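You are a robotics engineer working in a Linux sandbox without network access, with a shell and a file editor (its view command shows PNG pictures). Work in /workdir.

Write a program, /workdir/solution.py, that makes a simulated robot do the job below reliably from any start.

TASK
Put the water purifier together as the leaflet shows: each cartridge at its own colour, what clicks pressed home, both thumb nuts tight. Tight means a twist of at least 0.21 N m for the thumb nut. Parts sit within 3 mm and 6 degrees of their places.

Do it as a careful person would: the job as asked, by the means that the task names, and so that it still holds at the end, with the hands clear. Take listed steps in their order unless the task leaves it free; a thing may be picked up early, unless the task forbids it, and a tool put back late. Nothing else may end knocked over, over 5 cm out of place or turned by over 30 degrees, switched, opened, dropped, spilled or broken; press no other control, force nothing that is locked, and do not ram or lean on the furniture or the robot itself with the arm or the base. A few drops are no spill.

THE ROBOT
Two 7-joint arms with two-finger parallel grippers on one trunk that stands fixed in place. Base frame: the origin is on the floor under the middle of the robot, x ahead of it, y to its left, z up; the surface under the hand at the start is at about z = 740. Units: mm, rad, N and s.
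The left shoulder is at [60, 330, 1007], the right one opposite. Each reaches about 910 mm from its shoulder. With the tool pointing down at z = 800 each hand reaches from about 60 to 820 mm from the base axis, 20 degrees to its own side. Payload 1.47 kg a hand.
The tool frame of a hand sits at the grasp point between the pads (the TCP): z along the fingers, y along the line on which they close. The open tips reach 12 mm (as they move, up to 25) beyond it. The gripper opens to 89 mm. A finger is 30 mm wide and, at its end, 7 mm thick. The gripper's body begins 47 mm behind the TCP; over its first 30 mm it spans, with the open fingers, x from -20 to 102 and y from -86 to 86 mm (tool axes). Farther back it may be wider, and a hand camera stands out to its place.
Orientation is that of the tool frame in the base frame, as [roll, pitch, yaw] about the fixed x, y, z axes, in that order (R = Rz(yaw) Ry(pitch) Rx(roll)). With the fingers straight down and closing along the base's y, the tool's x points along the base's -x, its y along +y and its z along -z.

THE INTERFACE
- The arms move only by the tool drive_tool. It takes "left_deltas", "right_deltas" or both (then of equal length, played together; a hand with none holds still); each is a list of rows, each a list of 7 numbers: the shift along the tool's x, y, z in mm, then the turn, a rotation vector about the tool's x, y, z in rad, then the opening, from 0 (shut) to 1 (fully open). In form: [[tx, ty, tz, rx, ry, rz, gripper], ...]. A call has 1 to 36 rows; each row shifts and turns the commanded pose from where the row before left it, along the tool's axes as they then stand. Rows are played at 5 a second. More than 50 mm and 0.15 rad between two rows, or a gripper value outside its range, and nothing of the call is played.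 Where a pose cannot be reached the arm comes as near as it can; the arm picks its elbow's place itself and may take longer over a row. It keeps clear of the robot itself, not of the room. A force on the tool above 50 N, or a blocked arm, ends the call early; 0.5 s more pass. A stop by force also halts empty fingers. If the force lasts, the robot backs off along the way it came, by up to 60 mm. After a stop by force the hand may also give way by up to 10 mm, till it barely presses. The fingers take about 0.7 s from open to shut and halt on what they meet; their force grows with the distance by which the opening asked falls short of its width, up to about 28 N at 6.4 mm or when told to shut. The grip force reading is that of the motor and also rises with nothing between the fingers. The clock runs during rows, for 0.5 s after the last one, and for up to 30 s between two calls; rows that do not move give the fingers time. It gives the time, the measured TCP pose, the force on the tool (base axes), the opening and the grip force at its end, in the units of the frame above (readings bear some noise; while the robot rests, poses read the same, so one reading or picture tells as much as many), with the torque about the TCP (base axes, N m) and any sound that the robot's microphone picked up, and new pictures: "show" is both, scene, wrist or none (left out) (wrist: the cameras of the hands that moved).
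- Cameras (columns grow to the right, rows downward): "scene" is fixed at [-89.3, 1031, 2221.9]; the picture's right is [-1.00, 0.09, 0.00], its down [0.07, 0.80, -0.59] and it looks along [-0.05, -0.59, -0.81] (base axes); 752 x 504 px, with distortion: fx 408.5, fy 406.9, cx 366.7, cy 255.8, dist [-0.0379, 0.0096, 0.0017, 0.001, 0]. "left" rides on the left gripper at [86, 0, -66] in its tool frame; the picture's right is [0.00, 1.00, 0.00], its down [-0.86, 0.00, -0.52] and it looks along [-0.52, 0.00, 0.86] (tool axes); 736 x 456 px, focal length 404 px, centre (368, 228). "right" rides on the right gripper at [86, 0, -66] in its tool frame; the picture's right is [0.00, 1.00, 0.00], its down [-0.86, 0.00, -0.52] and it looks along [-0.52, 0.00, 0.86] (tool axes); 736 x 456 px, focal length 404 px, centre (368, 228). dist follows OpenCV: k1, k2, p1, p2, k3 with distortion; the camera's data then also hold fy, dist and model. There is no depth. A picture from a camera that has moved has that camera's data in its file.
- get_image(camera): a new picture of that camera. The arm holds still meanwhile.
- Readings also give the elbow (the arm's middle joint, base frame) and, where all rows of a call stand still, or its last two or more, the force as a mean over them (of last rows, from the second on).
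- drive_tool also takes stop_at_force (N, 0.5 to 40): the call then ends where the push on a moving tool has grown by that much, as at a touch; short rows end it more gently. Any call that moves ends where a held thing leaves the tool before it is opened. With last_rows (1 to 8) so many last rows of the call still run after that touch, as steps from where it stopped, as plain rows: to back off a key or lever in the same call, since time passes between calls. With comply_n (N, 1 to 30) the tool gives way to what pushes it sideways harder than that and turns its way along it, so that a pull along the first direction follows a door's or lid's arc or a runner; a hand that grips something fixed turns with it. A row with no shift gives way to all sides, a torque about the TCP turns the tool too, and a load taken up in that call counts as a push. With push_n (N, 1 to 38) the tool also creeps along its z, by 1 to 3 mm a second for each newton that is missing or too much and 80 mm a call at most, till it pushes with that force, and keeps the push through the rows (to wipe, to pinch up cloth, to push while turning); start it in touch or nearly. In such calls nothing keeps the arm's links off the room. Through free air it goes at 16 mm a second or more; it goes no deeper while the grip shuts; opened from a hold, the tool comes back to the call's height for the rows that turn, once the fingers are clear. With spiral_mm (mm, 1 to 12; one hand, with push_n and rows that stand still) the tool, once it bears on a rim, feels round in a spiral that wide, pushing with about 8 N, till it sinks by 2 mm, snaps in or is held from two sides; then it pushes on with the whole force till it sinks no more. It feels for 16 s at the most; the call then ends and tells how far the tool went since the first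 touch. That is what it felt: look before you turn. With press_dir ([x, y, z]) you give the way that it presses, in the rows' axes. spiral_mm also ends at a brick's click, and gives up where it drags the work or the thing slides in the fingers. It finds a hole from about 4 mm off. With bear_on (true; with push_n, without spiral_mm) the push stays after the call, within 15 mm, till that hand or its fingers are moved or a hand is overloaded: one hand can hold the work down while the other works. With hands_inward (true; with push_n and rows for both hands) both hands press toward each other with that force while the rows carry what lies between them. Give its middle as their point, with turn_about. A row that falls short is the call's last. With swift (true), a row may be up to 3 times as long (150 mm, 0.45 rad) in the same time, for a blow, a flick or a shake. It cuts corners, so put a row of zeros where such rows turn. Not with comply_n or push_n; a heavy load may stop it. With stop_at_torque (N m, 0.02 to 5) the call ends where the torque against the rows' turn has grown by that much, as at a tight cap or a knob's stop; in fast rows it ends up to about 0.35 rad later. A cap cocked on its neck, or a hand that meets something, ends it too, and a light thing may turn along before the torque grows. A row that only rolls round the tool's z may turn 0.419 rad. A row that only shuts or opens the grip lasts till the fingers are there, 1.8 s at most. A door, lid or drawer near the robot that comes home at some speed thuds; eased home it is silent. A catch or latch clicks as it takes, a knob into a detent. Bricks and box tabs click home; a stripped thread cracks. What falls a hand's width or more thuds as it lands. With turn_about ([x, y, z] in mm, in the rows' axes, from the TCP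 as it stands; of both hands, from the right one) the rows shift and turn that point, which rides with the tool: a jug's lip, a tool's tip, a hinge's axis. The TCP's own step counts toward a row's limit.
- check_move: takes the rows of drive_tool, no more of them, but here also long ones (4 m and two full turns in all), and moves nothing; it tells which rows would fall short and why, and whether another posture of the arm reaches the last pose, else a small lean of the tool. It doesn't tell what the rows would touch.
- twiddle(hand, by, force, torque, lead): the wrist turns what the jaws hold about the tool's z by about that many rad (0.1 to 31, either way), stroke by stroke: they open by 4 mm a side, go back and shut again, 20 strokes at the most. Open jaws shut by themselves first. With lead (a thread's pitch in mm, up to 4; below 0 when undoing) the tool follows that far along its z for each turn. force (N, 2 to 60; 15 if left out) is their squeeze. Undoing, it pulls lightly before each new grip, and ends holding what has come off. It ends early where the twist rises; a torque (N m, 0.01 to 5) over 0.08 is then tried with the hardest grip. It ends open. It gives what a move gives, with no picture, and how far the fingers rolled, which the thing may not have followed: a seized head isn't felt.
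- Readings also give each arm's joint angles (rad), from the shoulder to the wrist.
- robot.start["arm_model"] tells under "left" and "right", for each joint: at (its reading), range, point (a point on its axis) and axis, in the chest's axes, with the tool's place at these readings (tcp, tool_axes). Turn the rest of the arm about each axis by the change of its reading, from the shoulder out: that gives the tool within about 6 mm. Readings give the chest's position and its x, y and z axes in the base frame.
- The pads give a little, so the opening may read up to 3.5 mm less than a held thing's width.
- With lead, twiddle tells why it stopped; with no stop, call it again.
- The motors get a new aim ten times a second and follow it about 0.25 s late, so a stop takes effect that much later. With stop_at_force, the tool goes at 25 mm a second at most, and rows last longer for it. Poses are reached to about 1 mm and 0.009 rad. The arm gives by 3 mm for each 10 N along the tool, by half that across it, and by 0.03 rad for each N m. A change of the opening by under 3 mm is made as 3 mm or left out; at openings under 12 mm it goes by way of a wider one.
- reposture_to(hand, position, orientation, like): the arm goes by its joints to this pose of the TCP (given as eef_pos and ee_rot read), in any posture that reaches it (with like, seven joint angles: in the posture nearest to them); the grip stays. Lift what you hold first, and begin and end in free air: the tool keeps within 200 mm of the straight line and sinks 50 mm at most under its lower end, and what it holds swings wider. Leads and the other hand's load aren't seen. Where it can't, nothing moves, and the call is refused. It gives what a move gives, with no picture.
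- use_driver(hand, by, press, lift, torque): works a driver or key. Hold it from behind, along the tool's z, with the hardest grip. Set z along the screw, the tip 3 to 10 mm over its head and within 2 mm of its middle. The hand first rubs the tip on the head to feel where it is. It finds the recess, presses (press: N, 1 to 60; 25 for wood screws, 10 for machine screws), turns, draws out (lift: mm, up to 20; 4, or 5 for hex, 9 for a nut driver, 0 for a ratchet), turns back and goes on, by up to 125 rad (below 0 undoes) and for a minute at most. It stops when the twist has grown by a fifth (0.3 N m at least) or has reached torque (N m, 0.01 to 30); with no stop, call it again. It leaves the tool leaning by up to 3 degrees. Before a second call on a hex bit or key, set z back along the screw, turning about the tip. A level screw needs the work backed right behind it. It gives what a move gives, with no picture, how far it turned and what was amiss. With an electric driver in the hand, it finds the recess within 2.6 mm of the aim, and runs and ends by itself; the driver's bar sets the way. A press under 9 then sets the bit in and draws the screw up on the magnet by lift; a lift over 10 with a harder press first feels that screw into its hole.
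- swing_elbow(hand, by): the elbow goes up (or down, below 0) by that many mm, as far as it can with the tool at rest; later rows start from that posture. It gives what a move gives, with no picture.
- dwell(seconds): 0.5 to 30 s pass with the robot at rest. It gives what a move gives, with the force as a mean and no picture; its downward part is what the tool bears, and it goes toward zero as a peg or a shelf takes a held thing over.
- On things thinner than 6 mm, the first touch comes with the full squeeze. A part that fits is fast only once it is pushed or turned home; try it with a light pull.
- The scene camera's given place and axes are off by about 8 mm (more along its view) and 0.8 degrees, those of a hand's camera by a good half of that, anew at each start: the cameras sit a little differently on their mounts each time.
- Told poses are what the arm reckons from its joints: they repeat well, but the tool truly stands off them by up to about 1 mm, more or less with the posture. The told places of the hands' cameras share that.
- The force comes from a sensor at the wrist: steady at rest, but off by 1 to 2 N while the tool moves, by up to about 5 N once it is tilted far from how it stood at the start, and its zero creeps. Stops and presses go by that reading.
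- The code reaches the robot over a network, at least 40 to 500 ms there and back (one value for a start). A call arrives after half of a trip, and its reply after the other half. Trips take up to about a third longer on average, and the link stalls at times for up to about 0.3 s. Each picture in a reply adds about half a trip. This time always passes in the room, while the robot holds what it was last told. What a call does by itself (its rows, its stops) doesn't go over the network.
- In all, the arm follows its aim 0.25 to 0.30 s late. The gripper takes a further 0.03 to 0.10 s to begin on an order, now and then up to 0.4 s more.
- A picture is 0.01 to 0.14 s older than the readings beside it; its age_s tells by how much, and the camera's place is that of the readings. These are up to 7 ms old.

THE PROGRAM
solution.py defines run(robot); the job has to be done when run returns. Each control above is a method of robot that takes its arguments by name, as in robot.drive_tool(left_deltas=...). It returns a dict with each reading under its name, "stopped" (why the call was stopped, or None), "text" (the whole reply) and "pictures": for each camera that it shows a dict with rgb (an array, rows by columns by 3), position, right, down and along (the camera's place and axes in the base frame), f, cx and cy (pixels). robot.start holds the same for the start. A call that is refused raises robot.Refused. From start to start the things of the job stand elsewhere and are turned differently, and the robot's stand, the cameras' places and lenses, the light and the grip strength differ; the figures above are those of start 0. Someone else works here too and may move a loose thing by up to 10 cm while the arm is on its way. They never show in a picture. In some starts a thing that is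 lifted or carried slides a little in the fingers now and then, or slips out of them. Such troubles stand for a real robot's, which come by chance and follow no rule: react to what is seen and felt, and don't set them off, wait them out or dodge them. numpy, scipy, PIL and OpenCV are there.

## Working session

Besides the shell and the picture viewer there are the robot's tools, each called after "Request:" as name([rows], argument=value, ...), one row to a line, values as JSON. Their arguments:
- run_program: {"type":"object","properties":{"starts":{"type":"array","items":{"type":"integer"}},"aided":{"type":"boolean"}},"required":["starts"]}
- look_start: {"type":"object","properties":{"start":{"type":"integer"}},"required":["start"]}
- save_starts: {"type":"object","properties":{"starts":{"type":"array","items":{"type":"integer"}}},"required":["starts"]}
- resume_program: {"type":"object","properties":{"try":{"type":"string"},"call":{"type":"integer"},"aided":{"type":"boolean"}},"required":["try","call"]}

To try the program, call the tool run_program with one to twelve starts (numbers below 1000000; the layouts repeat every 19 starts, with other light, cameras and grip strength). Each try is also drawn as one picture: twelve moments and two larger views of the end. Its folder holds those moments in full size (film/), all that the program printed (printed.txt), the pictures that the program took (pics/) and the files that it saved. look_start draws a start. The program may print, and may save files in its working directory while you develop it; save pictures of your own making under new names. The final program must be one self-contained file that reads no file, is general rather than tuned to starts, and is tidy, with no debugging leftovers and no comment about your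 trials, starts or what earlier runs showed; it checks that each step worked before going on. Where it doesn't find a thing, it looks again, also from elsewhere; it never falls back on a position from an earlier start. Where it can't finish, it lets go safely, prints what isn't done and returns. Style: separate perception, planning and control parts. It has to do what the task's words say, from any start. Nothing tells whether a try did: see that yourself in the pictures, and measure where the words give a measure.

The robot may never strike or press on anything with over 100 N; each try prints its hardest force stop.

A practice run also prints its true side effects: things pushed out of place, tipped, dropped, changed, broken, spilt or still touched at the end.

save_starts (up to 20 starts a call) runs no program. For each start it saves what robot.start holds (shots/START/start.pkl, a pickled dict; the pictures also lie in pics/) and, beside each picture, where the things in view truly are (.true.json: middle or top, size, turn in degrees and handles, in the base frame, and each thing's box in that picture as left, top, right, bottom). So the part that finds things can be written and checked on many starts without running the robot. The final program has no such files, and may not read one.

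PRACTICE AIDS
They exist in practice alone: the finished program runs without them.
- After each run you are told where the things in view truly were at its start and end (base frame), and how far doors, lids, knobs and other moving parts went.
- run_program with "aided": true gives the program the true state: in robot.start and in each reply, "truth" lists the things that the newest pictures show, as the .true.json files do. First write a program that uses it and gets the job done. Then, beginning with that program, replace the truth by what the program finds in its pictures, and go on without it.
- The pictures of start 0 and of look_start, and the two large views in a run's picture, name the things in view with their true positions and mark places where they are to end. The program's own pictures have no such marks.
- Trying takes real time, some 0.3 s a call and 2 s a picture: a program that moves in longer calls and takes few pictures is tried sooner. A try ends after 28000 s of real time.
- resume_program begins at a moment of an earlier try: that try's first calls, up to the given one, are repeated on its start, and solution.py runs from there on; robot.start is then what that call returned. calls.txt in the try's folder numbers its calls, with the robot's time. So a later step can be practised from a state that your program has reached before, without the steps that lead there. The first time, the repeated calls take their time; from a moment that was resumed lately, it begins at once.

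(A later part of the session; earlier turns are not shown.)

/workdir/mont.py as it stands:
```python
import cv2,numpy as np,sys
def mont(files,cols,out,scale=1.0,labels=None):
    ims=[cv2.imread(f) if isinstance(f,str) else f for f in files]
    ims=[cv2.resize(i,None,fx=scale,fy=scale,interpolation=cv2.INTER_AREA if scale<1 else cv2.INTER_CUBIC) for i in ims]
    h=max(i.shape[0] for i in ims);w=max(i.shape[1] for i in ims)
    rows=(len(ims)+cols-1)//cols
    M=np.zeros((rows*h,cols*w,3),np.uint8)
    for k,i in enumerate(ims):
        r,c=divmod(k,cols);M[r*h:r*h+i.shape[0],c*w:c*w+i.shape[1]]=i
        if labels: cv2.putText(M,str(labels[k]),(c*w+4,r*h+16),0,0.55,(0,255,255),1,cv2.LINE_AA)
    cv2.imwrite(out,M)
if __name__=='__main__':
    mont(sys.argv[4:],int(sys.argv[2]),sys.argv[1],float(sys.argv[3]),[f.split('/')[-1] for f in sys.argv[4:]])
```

View /workdir/v/a.png

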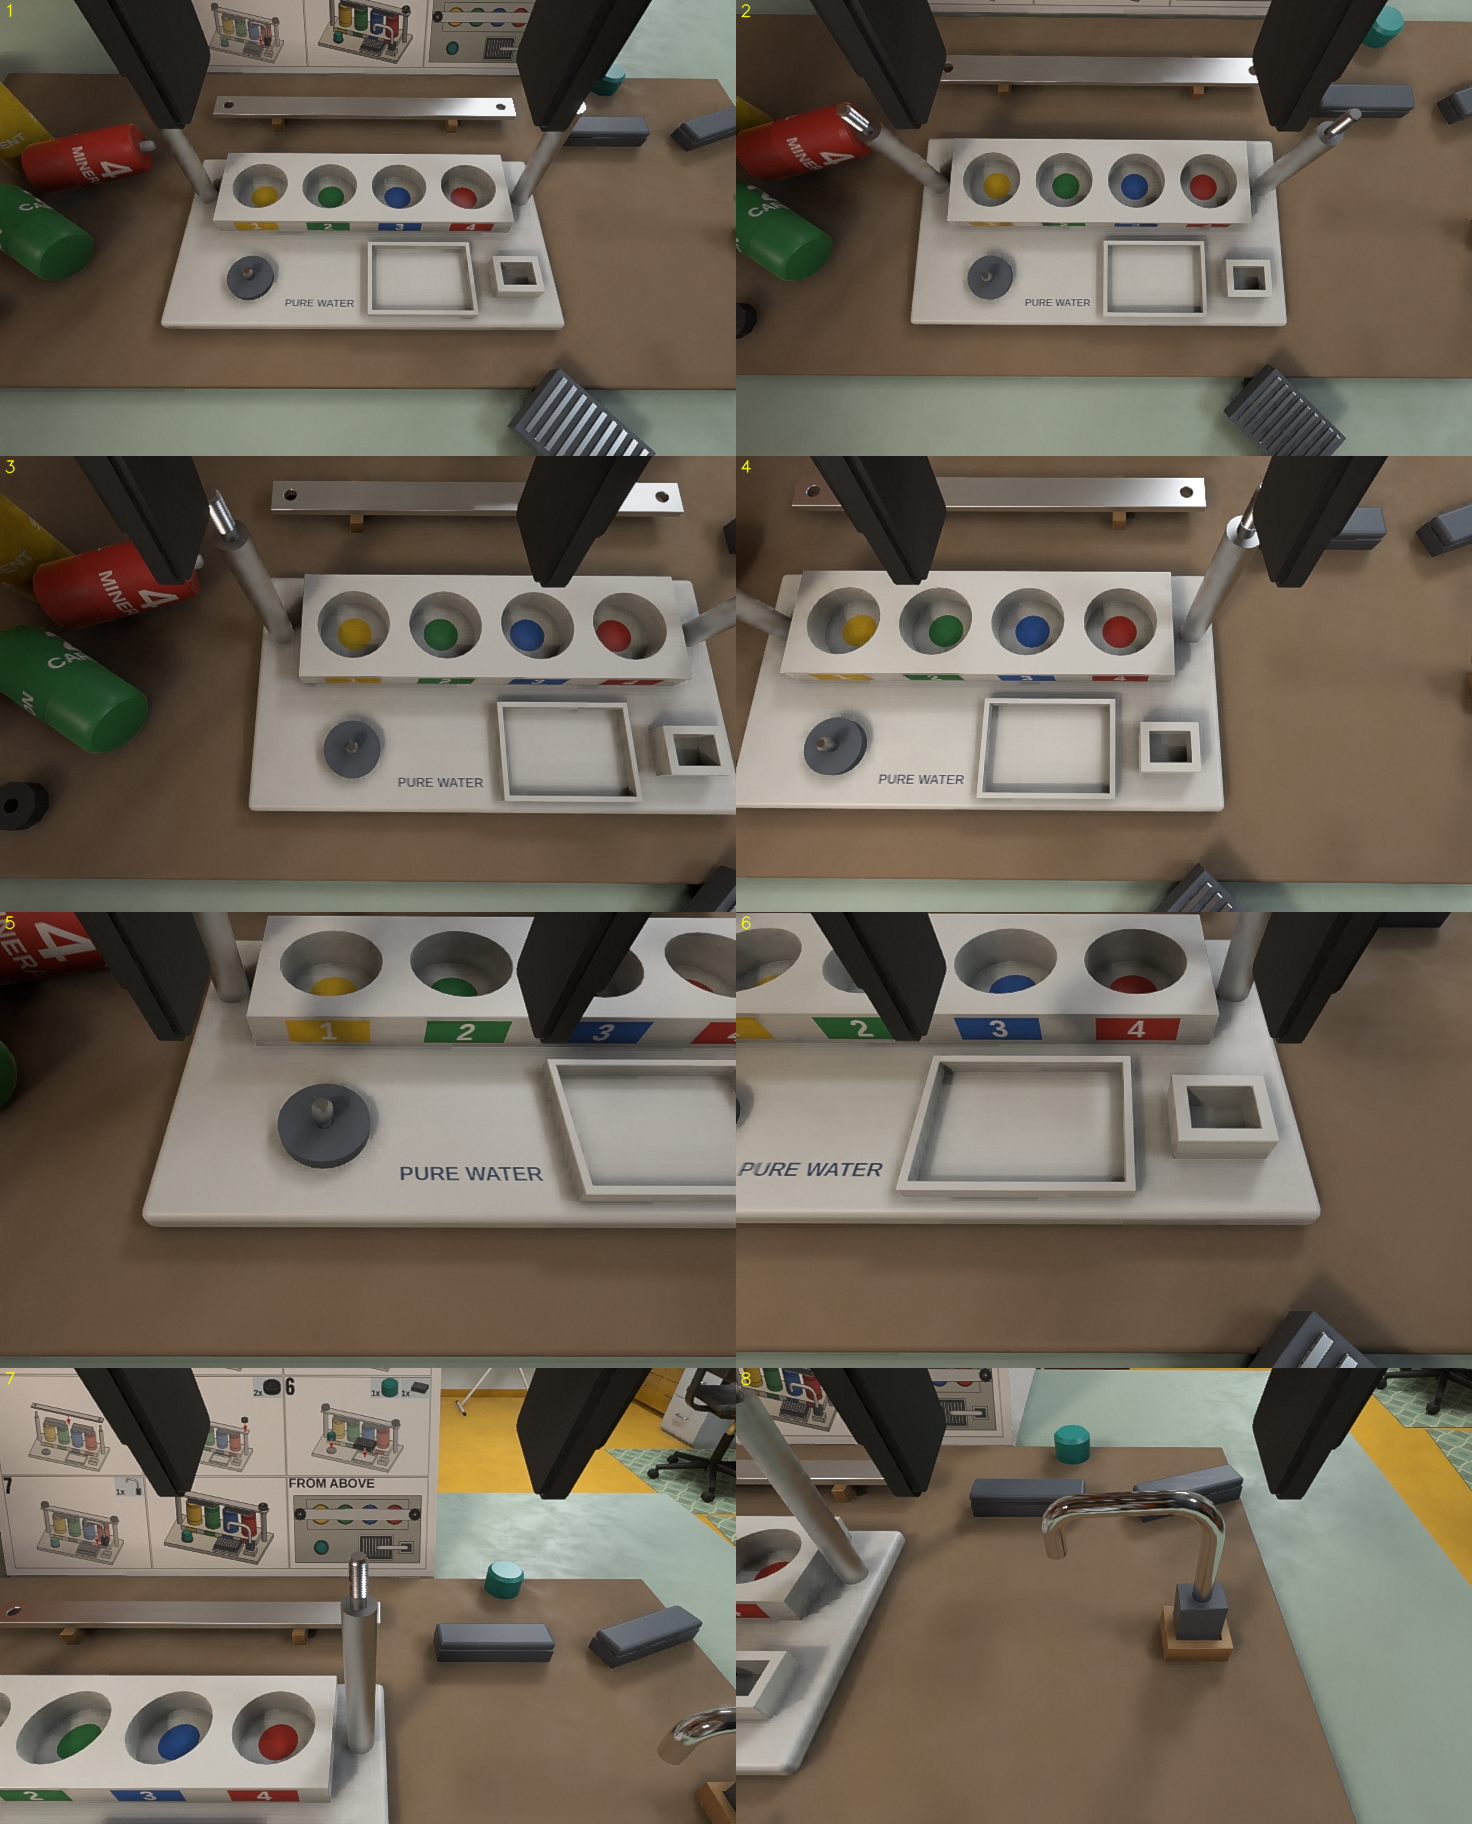

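View /workdir/v/b.png

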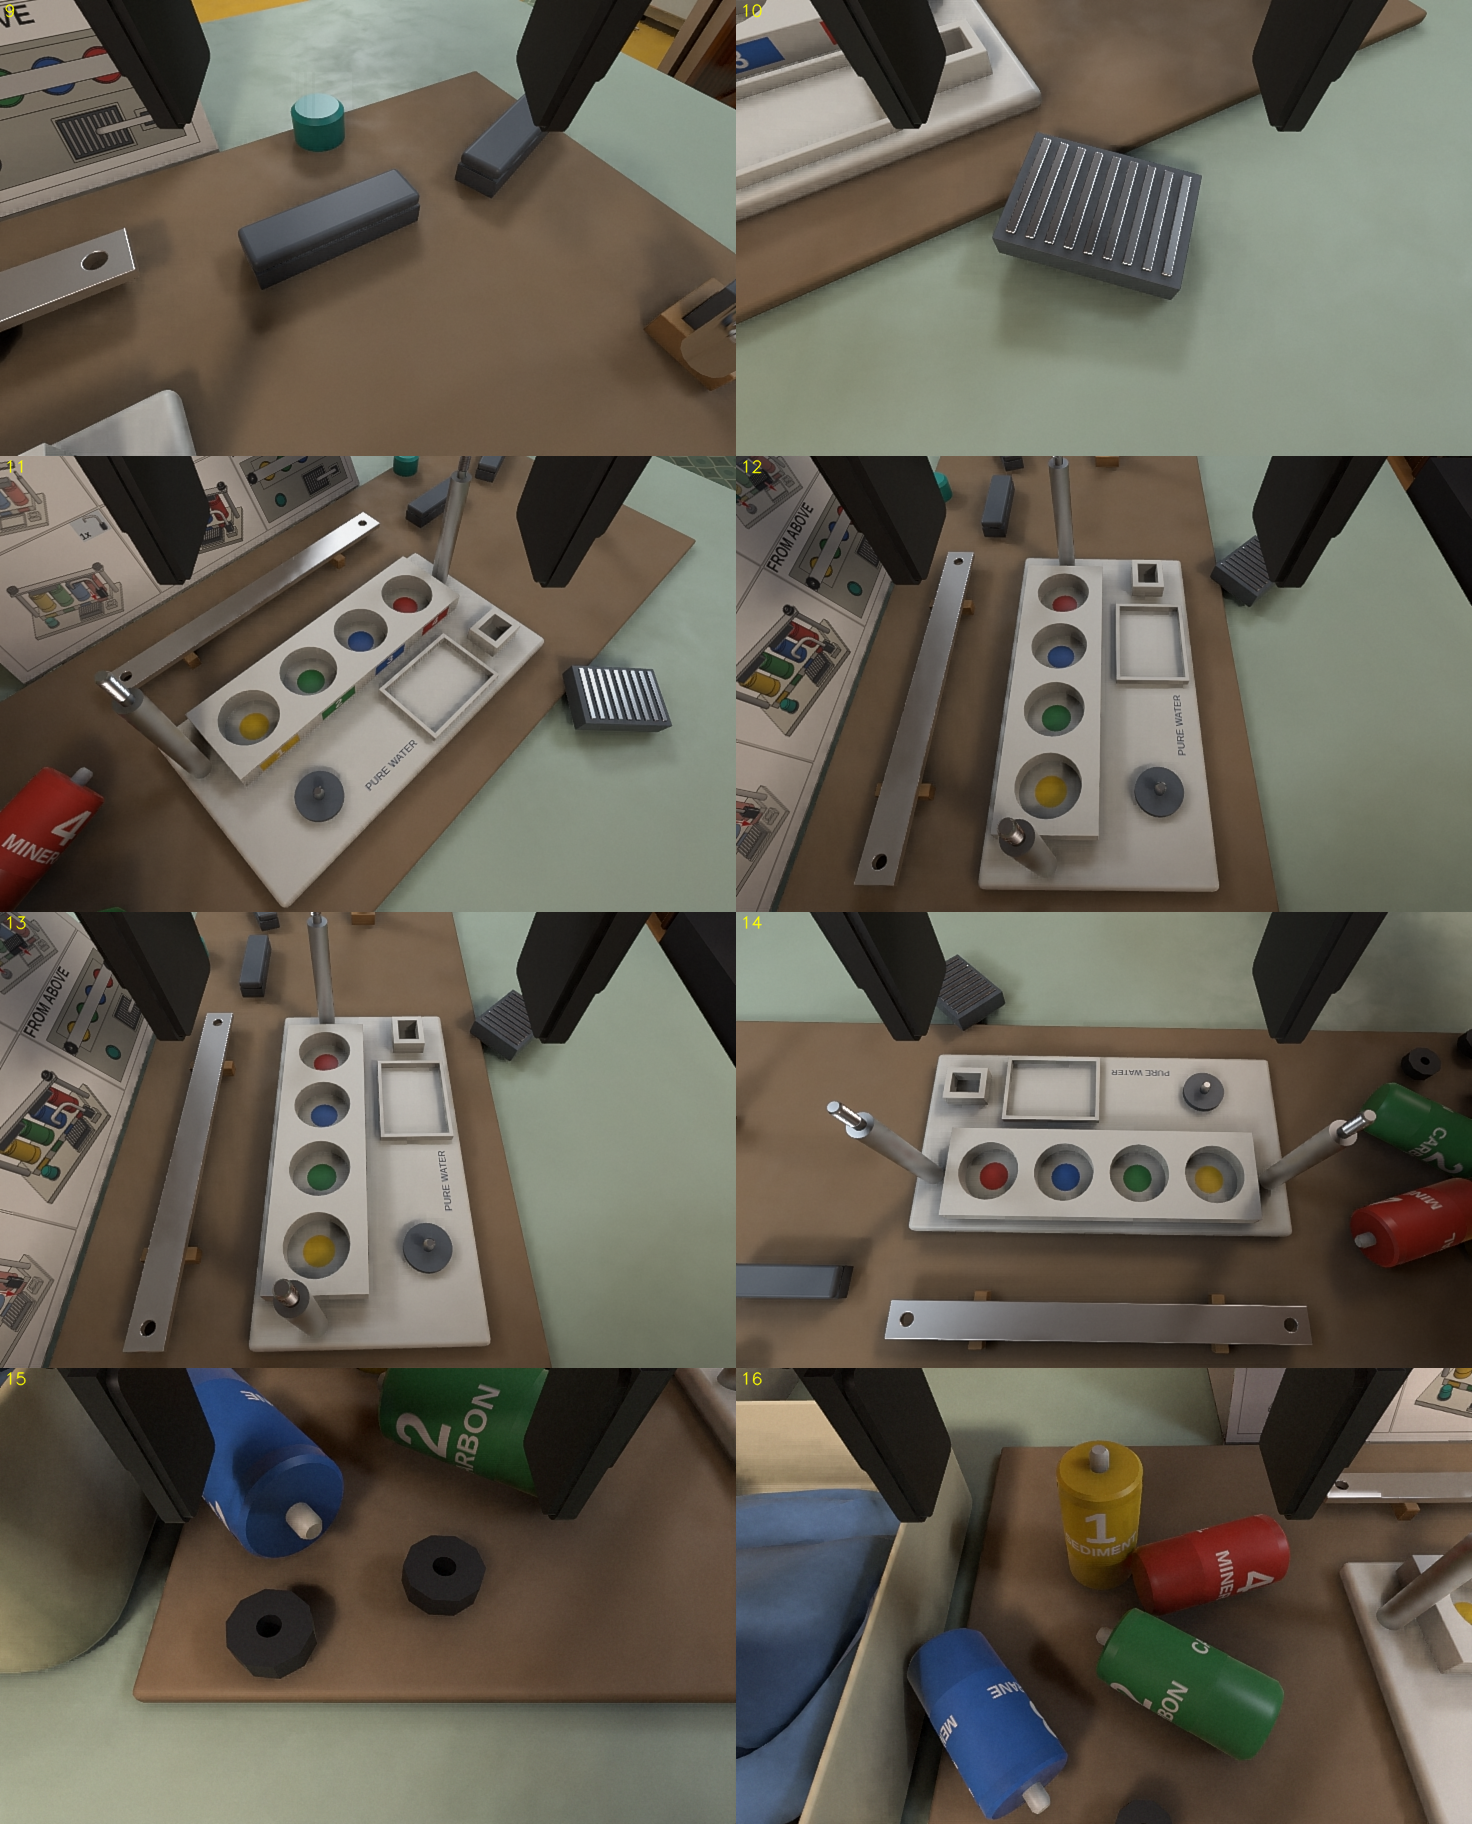

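```bash
cd /workdir; cat > tri.py <<'E'
import numpy as np,pickle,glob
def load(run):
    out=[None]
    for f in sorted(glob.glob(f'runs/{run}/k*.pkl')):
        side,d=pickle.load(open(f,'rb')); out.append((side,d))
    return out
def ray(P,x,y):
    u,v=735-x,455-y
    d=P['along']+P['right']*(u-P['cx'])/P['f']+P['down']*(v-P['cy'])/P['f']
    return P['position'],d/np.linalg.norm(d)
def tri(K,obs):
    A=np.zeros((3,3));b=np.zeros(3);rs=[]
    for k,x,y in obs:
        s,d=K[k];o,r=ray(d['pictures'][s],x,y);M=np.eye(3)-np.outer(r,r);A+=M;b+=M@o;rs.append((M,o))
    p=np.linalg.solve(A,b)
    return p,max(np.linalg.norm(M@(p-o)) for M,o in rs)
if __name__=='__main__':
    K=load('004_start0')
    for n,o in dict(sy=[(1,260,186),(14,478,262)],sg=[(1,329,186),(14,403,261)],sr=[(1,468,186),(14,252,259)],
      dy=[(1,264,196),(14,473,267)],dr=[(1,463,197),(14,257,264)],
      bfl=[(1,214,221),(14,516,221)],bfr=[(1,513,221),(14,216,216)],bbl=[(1,228,153),(14,524,308)],bbr=[(1,501,155),(14,203,303)],
      kd=[(1,250,277),(14,467,180)],ks=[(1,247,272),(14,470,172)],
      t1=[(1,368,242),(14,364,209)],t2=[(1,478,315),(14,274,147)],
      s1=[(1,492,256),(14,250,184)],s2=[(1,544,286),(14,211,155)],
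      h1=[(1,229,105),(14,554,413)],h2=[(1,501,107),(14,171,407)],
      pt1=[(2,109,108),(14,633,204)],pt2=[(2,619,115),(14,97,195)],ps1=[(2,130,127),(14,608,220)],ps2=[(2,591,133),(14,121,214)],
      pl1=[(1,161,322),(14,534,147)],pl2=[(1,564,322),(14,203,142)],pl3=[(1,204,160),(14,556,321)],pl4=[(1,524,162),(14,173,316)]).items():
        p,e=tri(K,o);print(n,np.round(p-[608.5,-85,749],1),round(e,1))
    for s,d in K[1:4]:
        from devlib import rpy
        P=d['pictures'][s];R=rpy(d[s+'_ee_rot']);print(R.T@(P['position']-d[s+'_eef_pos']),R.T@P['along'],R.T@P['right'],P['f'],P['age_s'],P.keys())
E
python3 tri.py
```

```text
sy [34.5 86.2 42.4] 1.8
sg [34.6 28.8 42.5] 1.6
sr [ 34.6 -87.   42.8] 1.2
dy [34.6 86.  28. ] 1.8
dr [ 34.4 -86.6  27.4] 1.8
bfl [  0.3 118.7  42.1] 1.1
bfr [  -0.  -118.7   43.3] 1.9
bbl [ 69.2 117.6  43.7] 2.7
bbr [  68.5 -120.    42.7] 0.6
kd [-42.2  86.5  29.5] 1.7
ks [-43.5  86.   41.4] 1.3
t1 [-12.8  -2.7  31.7] 0.7
t2 [-72.3 -83.   29.7] 1.2
s1 [-30.  -96.8  40.9] 0.9
s2 [ -55.3 -130.8   43.2] 2.0
h1 [139.7 132.3  34.2] 2.2
h2 [ 139.2 -135.    33.1] 0.6
pt1 [ 36.8 132.1 158.1] 1.2
pt2 [  35.  -134.3  156.7] 1.1
ps1 [ 36.7 132.7 136.6] 1.9
ps2 [  36.  -133.5  134. ] 2.4
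pl1 [-76.6 147.8  27.7] 0.1
pl2 [ -77.1 -146.2   28.5] 2.3
pl3 [ 76.  146.6  26.6] 2.0
pl4 [  75.8 -148.2   25. ] 1.1
[ 86.63186868  -0.41608062 -66.12628983] [-5.18319887e-01 -8.20348751e-05  8.55166286e-01] [1.08765981e-03 1.00000524e+00 9.09520206e-04] 403.6 0.112 dict_keys(['position', 'right', 'down', 'along', 'f', 'cx', 'cy', 'age_s', 'rgb'])
[ 86.96515851  -0.26874003 -65.89688145] [-0.51874683 -0.00126634  0.85486246] [-8.95066136e-04  1.00000314e+00  1.06043796e-03] 403.6 0.109 dict_keys(['position', 'right', 'down', 'along', 'f', 'cx', 'cy', 'age_s', 'rgb'])
[ 87.06366774  -0.59143395 -65.86636445] [-0.51867889 -0.00096447  0.85505409] [3.60281742e-05 1.00000544e+00 1.07763003e-03] 403.6 0.126 dict_keys(['position', 'right', 'down', 'along', 'f', 'cx', 'cy', 'age_s', 'rgb'])
```

```bash
cd /workdir; cat > ba0.py <<'E'
# point BA from hand-picked features for a first calibration
import numpy as np,pickle
from tri import load
from scipy.optimize import least_squares
from scipy.spatial.transform import Rotation as Rot
K=load('004_start0')
obs=dict(sy=[(1,260,186),(14,478,262),(2,255,179),(3,354,168),(12,312,331),(11,248,262),(5,331,51)],sg=[(1,329,186),(14,403,261),(2,327,179),(3,445,168),(12,318,252),(11,308,213),(5,461,52)],sr=[(1,468,186),(14,252,259),(2,471,181),(3,629,170),(12,327,136),(11,406,138),(6,399,50)],
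      dy=[(1,264,196),(14,473,267),(2,261,186),(3,354,178),(12,314,335),(11,253,270)],
      bfl=[(1,214,221),(14,516,221),(3,299,219),(5,247,105),(12,363,380)],bfr=[(1,513,221),(14,216,216),(6,481,103),(12,366,110)],
      t1=[(1,368,242),(14,364,209),(6,198,144),(12,380,224)],t2=[(1,478,315),(14,274,147),(6,400,279),(12,447,148)],
      s1=[(1,492,256),(14,250,184),(6,435,163)],s2=[(1,544,286),(14,211,155),(6,542,229)],
      h1=[(1,229,105),(14,554,413),(3,290,38),(12,143,405)],h2=[(1,501,107),(14,171,407),(3,662,40),(12,222,105)],
      pt1=[(2,109,108),(14,633,204),(12,273,370)],pt2=[(2,619,115),(14,97,195),(7,358,188)])
from tri import tri
names=list(obs);X0=np.array([tri(K,obs[n])[0] for n in names])
def proj(P,c,X):
    Rc=np.stack([P['right'],P['down'],P['along']],1)
    q=Rot.from_rotvec(c[3:6]).as_matrix().T@(Rc.T@(X-P['position'])-c[:3])
    return np.array([368,228])+P['f']*(1+c[6])*q[:2]/q[2]
def res(p):
    c=p[:7];X=p[7:].reshape(-1,3);r=[]
    for n,x in zip(names,X):
        for k,u,v in obs[n]: r+=list(proj(K[k][1]['pictures']['right'],c,x)-[735-u,455-v])
    return np.array(r+list(c[:3]/5)+[c[6]/0.02])
s=least_squares(res,np.r_[np.zeros(7),X0.ravel()],loss='soft_l1')
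print(s.x[:7].round(4),np.std(s.fun))
for n,x in zip(names,s.x[7:].reshape(-1,3)): print(n,(x-[608.5,-85,749]).round(1))
E
python3 ba0.py
```

```text
[-0.3631  0.9245 -1.9529  0.0197 -0.0026 -0.0162  0.0047] 1.134574106962135
sy [35.4 90.9 29.2]
sg [36.2 30.6 29.5]
sr [ 37.5 -89.5  29. ]
dy [35.4 90.2 12.6]
bfl [ -0.7 123.6  29.9]
bfr [   2.5 -122.8   30. ]
t1 [-12.3  -2.8  18.5]
t2 [-72.8 -87.3  18. ]
s1 [ -28.3 -101.3   27.8]
s2 [ -55.9 -138.    25.9]
h1 [145.5 141.3  15.7]
h2 [ 148.2 -139.8   15.6]
pt1 [ 34.2 139.4 147.9]
pt2 [  37.4 -139.5  148.7]
```

```bash
cd /workdir; cat > ba1.py <<'E'
import numpy as np,pickle,cv2
from tri import load
from scipy.optimize import least_squares
from scipy.spatial.transform import Rotation as Rot
from mont import mont
K=load('004_start0')
O=np.array([645,-85,749.])
def cam(P,c):
    Rc=np.stack([P['right'],P['down'],P['along']],1);U,_,V=np.linalg.svd(Rc);Rc=U@V
    return Rc@Rot.from_rotvec(c[3:6]).as_matrix(),P['position']+Rc@c[:3]
def proj(P,c,X):
    R,p=cam(P,c);q=(X-p)@R
    xy=q[:,:2]/np.maximum(q[:,2:],1)
    return np.array([368,228])+c[8:10]+P['f']*(1+c[6])*xy*(1+c[7]*(xy**2).sum(1,keepdims=True))
def circ(x,y,z,r,n=48):
    a=np.arange(n)*2*np.pi/n
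    return np.c_[x+r*np.cos(a),y+r*np.sin(a),np.full(n,z)],np.c_[-np.sin(a),np.cos(a),0*a]
def poly(V,ns):
    P=[];T=[];V=np.array(V,float)
    for a,b,n in zip(V,np.roll(V,-1,0),ns):
        s=np.linspace(.12,.88,n)[:,None];P.append(a+(b-a)*s);T.append(np.tile((b-a)/np.linalg.norm(b-a),(n,1)))
    return np.vstack(P),np.vstack(T)
def rect(x0,x1,y0,y1,z,nx=8,ny=8): return poly([[x0,y0,z],[x1,y0,z],[x1,y1,z],[x0,y1,z]],[nx,ny,nx,ny])
F={}
for y in(-90,-30,30,90):
    F['rim%d'%y]=(circ,[0,y,30,24]);F['disc%d'%y]=(circ,[0,y,12,11.5])
F['block']=(lambda *a:rect(*a,10,40),[-35,35,-123,123,30])
F['trayo']=(rect,[-109,-48,-87,-3,18.5]);F['trayi']=(rect,[-106,-51,-84,-6,18.5])
F['spo']=(rect,[-92,-64,-138,-101,27]);F['spi']=(rect,[-87,-69,-132,-107,27])
F['kd']=(circ,[-79,90,14,20])
F['bar']=(lambda *a:rect(*a,4,40),[97,123,-154,154,18])
F['h1']=(lambda *a:circ(*a,20),[110,140,18,5.5]);F['h2']=(lambda *a:circ(*a,20),[110,-140,18,5.5])
F['plate']=(lambda *a:rect(*a,20,40),[-118,42,-155,155,7])
for y in(-90,-30,30,90):
    F['lab%d'%y]=(lambda x,y0,y1,z0,z1:poly([[x,y0,z0],[x,y1,z0],[x,y1,z1],[x,y0,z1]],[8,3,8,3]),[-35,y-17,y+17,14,27])
names=list(F);idx={};k=10
for n in names: idx[n]=slice(k,k+len(F[n][1]));k+=len(F[n][1])
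p=np.r_[[-0.36,.92,-1.95,.0197,-.0026,-.0162,0,0,0,0],np.concatenate([F[n][1] for n in names])].astype(float)
p0=p.copy()
views=[1,2,3,4,5,6,7,11,12,13,14]
IM={k:cv2.GaussianBlur(K[k][1]['pictures']['right']['rgb'].astype(np.float32),(0,0),0.6) for k in views}
fm=(np.max([IM[k].max(2) for k in views],0)<60).astype(np.uint8);fm=cv2.dilate(fm,np.ones((11,11)))
def search(im,uv,nr,R):
    s=np.arange(-R-1,R+1.01,0.5);t=np.c_[-nr[:,1],nr[:,0]]
    prof=0
    for o in(-1,0,1):
        g=(uv[:,None]+o*t[:,None]+s[None,:,None]*nr[:,None]).astype(np.float32)
        prof=prof+cv2.remap(im,g[...,0],g[...,1],cv2.INTER_LINEAR)/3
    G=np.linalg.norm(prof[:,2:]-prof[:,:-2],axis=2);s=s[1:-1]
    pk=(G[:,1:-1]>=G[:,2:])&(G[:,1:-1]>=G[:,:-2])
    sc=np.where(pk,np.sqrt(G[:,1:-1])*np.exp(-.5*(s[1:-1]/(R*.7))**2),0);j=sc.argmax(1)+1;i=np.arange(len(j))
    a,b,c=G[i,j-1],G[i,j],G[i,j+1]
    return s[j]+.25*(a-c)/np.minimum(a-2*b+c,-1e-3),np.where(sc.max(1)>0,b,0)
for R in(4,3,2.5,2,2,1.5,1.5):
    M=[]
    for k in views:
        P=K[k][1]['pictures']['right'];cp=cam(P,p)[1]-O
        for n in names:
            X,T=F[n][0](*p[idx[n]]);uv=proj(P,p,X+O);t=proj(P,p,X+O+.1*T)-uv;t/=np.linalg.norm(t,axis=1,keepdims=True)+1e-9;nr=np.c_[-t[:,1],t[:,0]]
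            ok=(uv>6).all(1)&(uv<[730,450]).all(1);ok[ok]&=fm[uv[ok,1].astype(int),uv[ok,0].astype(int)]==0
            if n.startswith('disc'):
                H=X+(cp-X)*((30-X[:,2])/(cp[2]-X[:,2]))[:,None];ok&=np.hypot(H[:,0],H[:,1]-int(n[4:]))<22.5
            if n.startswith('lab') and k not in(1,5,6,7): continue
            if ok.sum()<2: continue
            d,m=search(IM[k],uv[ok],nr[ok],R);g=m>6;I=np.flatnonzero(ok)[g]
            M.append((k,n,I,nr[I],uv[I]+d[g,None]*nr[I]))
    def res(q,split=False):
        G={n:F[n][0](*q[idx[n]])[0]+O for n in names};r=[]
        for k in views:
            m=[x for x in M if x[0]==k];P=K[k][1]['pictures']['right']
            r.append(((proj(P,q,np.vstack([G[x[1]][x[2]] for x in m]))-np.vstack([x[4] for x in m]))*np.vstack([x[3] for x in m])).sum(1))
        if split: return r
        return np.concatenate(r+[(q[10:]-p0[10:])*.03,q[:3]*.1,[(q[idx['bar']][4]-18)*2]])
    p=least_squares(res,p,loss='cauchy',f_scale=.5,max_nfev=8,x_scale='jac').x
print(p[:10].round(4),[np.median(abs(r)).round(2) for r in res(p,True)])
for n in names: print(n,p[idx[n]].round(2))
np.save('ba1.npy',p)
ims=[]
for k in(1,6,14,12):
    P=K[k][1]['pictures']['right'];im=cv2.resize(P['rgb'][...,::-1],None,fx=2,fy=2,interpolation=cv2.INTER_CUBIC)
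    for n in names:
        for u in proj(P,p,F[n][0](*p[idx[n]])[0]+O): cv2.circle(im,tuple(np.int32((u*2+.5)*8)),8,(0,0,255),-1,cv2.LINE_AA,3)
    ims.append(im[::-1,::-1][150:750,200:1200].copy())
mont(ims,2,'v/a.png')
E
time python3 ba1.py
```

```text
[-3.411e-01  8.777e-01 -2.050e+00  1.980e-02 -3.100e-03 -8.900e-03
 -5.000e-04 -1.100e-03  3.335e-01  1.060e-01] [np.float64(0.28), np.float64(0.28), np.float64(0.79), np.float64(0.54), np.float64(0.4), np.float64(0.63), np.float64(0.42), np.float64(0.32), np.float64(0.63), np.float64(0.59), np.float64(0.29)]
rim-90 [  0.5  -90.42  30.5   23.59]
disc-90 [  0.52 -90.58  12.09  11.78]
rim-30 [  0.2  -30.14  30.78  23.52]
disc-30 [  0.29 -30.36  12.12  11.85]
rim30 [ 0.13 29.93 30.37 23.57]
disc30 [ 0.11 29.92 12.23 11.8 ]
rim90 [-0.14 90.21 30.56 23.52]
disc90 [-0.18 90.29 12.65 11.68]
block [ -35.97   35.88 -124.17  124.13   30.72]
trayo [-110.22  -48.84  -87.17   -3.38   19.61]
trayi [-107.25  -51.89  -84.06   -4.81   19.65]
spo [-100.25  -64.77 -138.11 -102.29   27.2 ]
spi [ -89.41  -70.03 -132.94 -107.67   27.2 ]
kd [-78.96  89.89  15.03  19.65]
bar [  97.4   123.57 -154.53  155.18   17.82]
h1 [110.89 140.75  17.55   4.5 ]
h2 [ 111.22 -140.95   17.09    4.58]
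plate [-118.58   41.64 -156.53  156.08    7.75]
lab-90 [ -34.13 -108.2  1970.24   14.67   31.2 ]
lab-30 [-35.05 -47.6  -29.71  14.76  28.11]
lab30 [-34.45  12.96 493.74  15.88  29.71]
lab90 [-34.82  72.49 178.08  14.61  27.1 ]/workdir/ba1.py:82: RuntimeWarning: invalid value encountered in cast
  for u in proj(P,p,F[n][0](*p[idx[n]])[0]+O): cv2.circle(im,tuple(np.int32((u*2+.5)*8)),8,(0,0,255),-1,cv2.LINE_AA,3)

real	0m6.485s
user	0m8.948s
sys	0m0.255s
```

View /workdir/v/a.png

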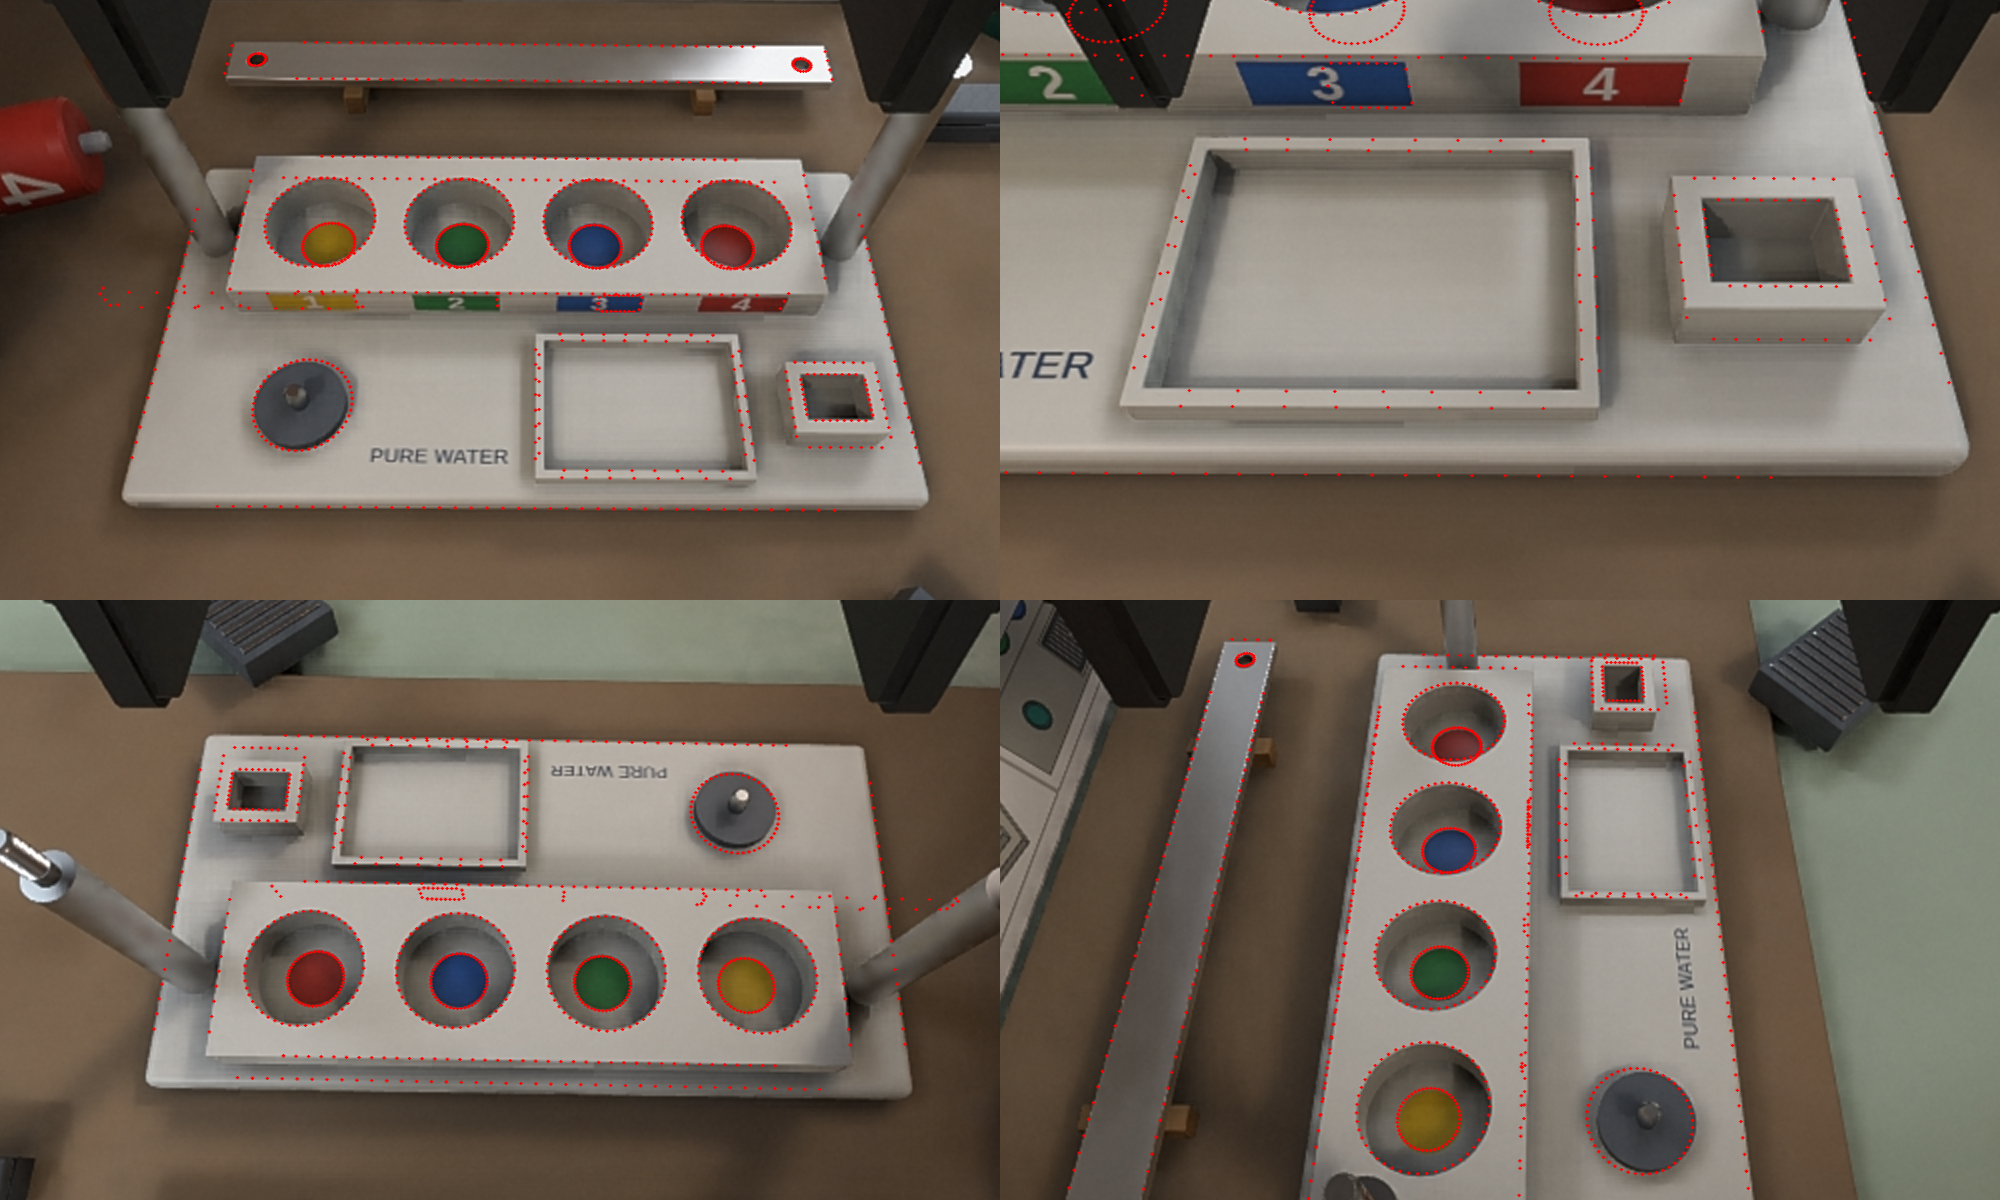

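```bash
cd /workdir; python3 - <<'E'
s=open('ba1.py').read()
s=s.replace("return Rc@Rot.from_rotvec(c[3:6]).as_matrix(),P['position']+Rc@c[:3]","e=c[-66:].reshape(11,6)[P['i']]\n    return Rc@Rot.from_rotvec(c[3:6]+e[3:]).as_matrix(),P['position']+Rc@(c[:3]+e[:3])")
s=s.replace("[-0.36,.92,-1.95,.0197,-.0026,-.0162,0,0,0,0],np.concatenate([F[n][1] for n in names])]","[-0.36,.92,-1.95,.0197,-.0026,-.009,0,0,0,0],np.concatenate([F[n][1] for n in names]),np.zeros(66)]")
s=s.replace("IM={","for i,k in enumerate(views): K[k][1]['pictures']['right']['i']=i\nIM={")
s=s.replace("(q[10:]-p0[10:])*.03,","(q[10:-66]-p0[10:-66])*.1,(q[-66:].reshape(11,6)/[.5,.5,.5,.003,.003,.003]).ravel()*.5,q[6:10]*[3000,3000,10,10],")
s=s.replace("F['spo']=(rect,[-92,-64,-138,-101,27]);F['spi']=(rect,[-87,-69,-132,-107,27])","F['spo']=(rect,[-94,-65,-138,-102,27]);F['spi']=(rect,[-89,-70,-133,-107,27])")
s=s.replace("[-109,-48,-87,-3,18.5]","[-110,-49,-86.5,-3.5,19]").replace("[-106,-51,-84,-6,18.5]","[-107,-52,-83.5,-6.5,19]").replace("[0,y,30,24]","[0,y,30,23.5]").replace("[-35,35,-123,123,30]","[-36,36,-124,124,30]").replace("18,5.5]","18,4.5]")
s=s.replace("[-35,y-17,y+17,14,27]","[-36,y-18,y+18,14,27]").replace("[-79,90,14,20]","[-79.5,90,16,19]")
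s=s.replace("names=list(F)","""for y in(-140,140):
    F['sh%d'%y]=(lambda *a:circ(*a,24),[0,y,125,8]);F['tip%d'%y]=(lambda *a:circ(*a,16),[0,y,147.5,3.5])
F['stem']=(lambda *a:circ(*a,16),[-79.5,90,29,3])
names=list(F)""",1)
s=s.replace("for k in(1,6,14,12):","for k in(5,7,14,4):").replace("[150:750,200:1200]","[0:700,200:1200]")
open('ba2.py','w').write(s)
E
time python3 ba2.py; python3 -c "
import numpy as np
np.set_printoptions(suppress=True)
print((np.load('/workdir/ba1.npy')[-66:].reshape(11,6)*[1,1,1,1e3,1e3,1e3]).round(2))"
```

```text
[-3.664e-01  8.476e-01 -1.869e+00  1.960e-02 -2.800e-03 -8.100e-03
 -1.000e-04  0.000e+00  1.920e-02  1.740e-02] [np.float64(0.12), np.float64(0.15), np.float64(0.2), np.float64(0.17), np.float64(0.24), np.float64(0.24), np.float64(0.18), np.float64(0.12), np.float64(0.19), np.float64(0.18), np.float64(0.2)]
rim-90 [  0.41 -90.06  30.3   23.52]
disc-90 [  0.38 -90.12  12.25  11.77]
rim-30 [  0.2  -30.05  30.41  23.49]
disc-30 [  0.21 -30.01  12.39  11.79]
rim30 [ 0.09 29.93 30.39 23.5 ]
disc30 [ 0.08 29.96 12.42 11.78]
rim90 [1.000e-02 8.987e+01 3.028e+01 2.350e+01]
disc90 [ 0.   89.96 12.31 11.73]
block [ -35.82   36.05 -123.92  123.76   30.33]
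trayo [-110.53  -48.91  -83.09   -3.25   19.67]
trayi [-107.25  -52.19  -83.72   -6.43   19.66]
spo [ -94.32  -64.68 -137.97 -102.21   26.59]
spi [ -88.98  -70.   -132.76 -107.5    26.68]
kd [-80.03  89.85  16.54  18.5 ]
bar [  97.43  123.61 -154.09  154.2    17.36]
h1 [110.41 140.25  17.16   4.36]
h2 [ 110.65 -140.07   17.36    4.5 ]
plate [-118.4    41.62 -156.34  155.34    7.23]
lab-90 [ -35.53 -229.6   -72.15   12.62   27.93]
lab-30 [-35.74 -35.17 -11.81  12.95  24.34]
lab30 [-36.02  12.06  47.89  15.37  28.41]
lab90 [ -35.91   71.91  108.14   12.89 -163.06]
sh-140 [-7.0000e-02 -1.3944e+02  1.2435e+02  7.9400e+00]
tip-140 [  -0.37 -139.81  148.      3.48]
sh140 [ -0.44 139.47 124.71   7.85]
tip140 [ -0.39 139.52 147.84   3.72]
stem [-79.39  89.99  29.28   2.75]
[[-0.11 -0.2   0.52  0.36 -0.27  0.44]
 [-0.28 -0.03  0.9  -0.13 -0.76  0.55]
 [ 0.92  0.48 -1.68 -2.7   1.81 -1.01]
 [ 0.2  -0.01 -0.26 -0.34  0.81 -0.18]
 [-0.25  0.05  0.31 -0.28 -1.14  1.2 ]
 [-0.13 -0.29  0.34  1.25  0.01  1.7 ]
 [ 0.19 -0.15 -0.08  0.55  0.38  0.98]
 [-0.23 -0.1   1.13  0.29 -0.9  -1.51]
 [ 0.22  0.15  1.2  -0.86 -0.04  1.48]
 [-0.42 -0.56 -0.23  0.59 -1.38 -2.14]
 [-0.19 -0.3   0.36  0.41 -0.6   2.53]]
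real	0m9.521s
user	0m12.482s
sys	0m0.252s
```

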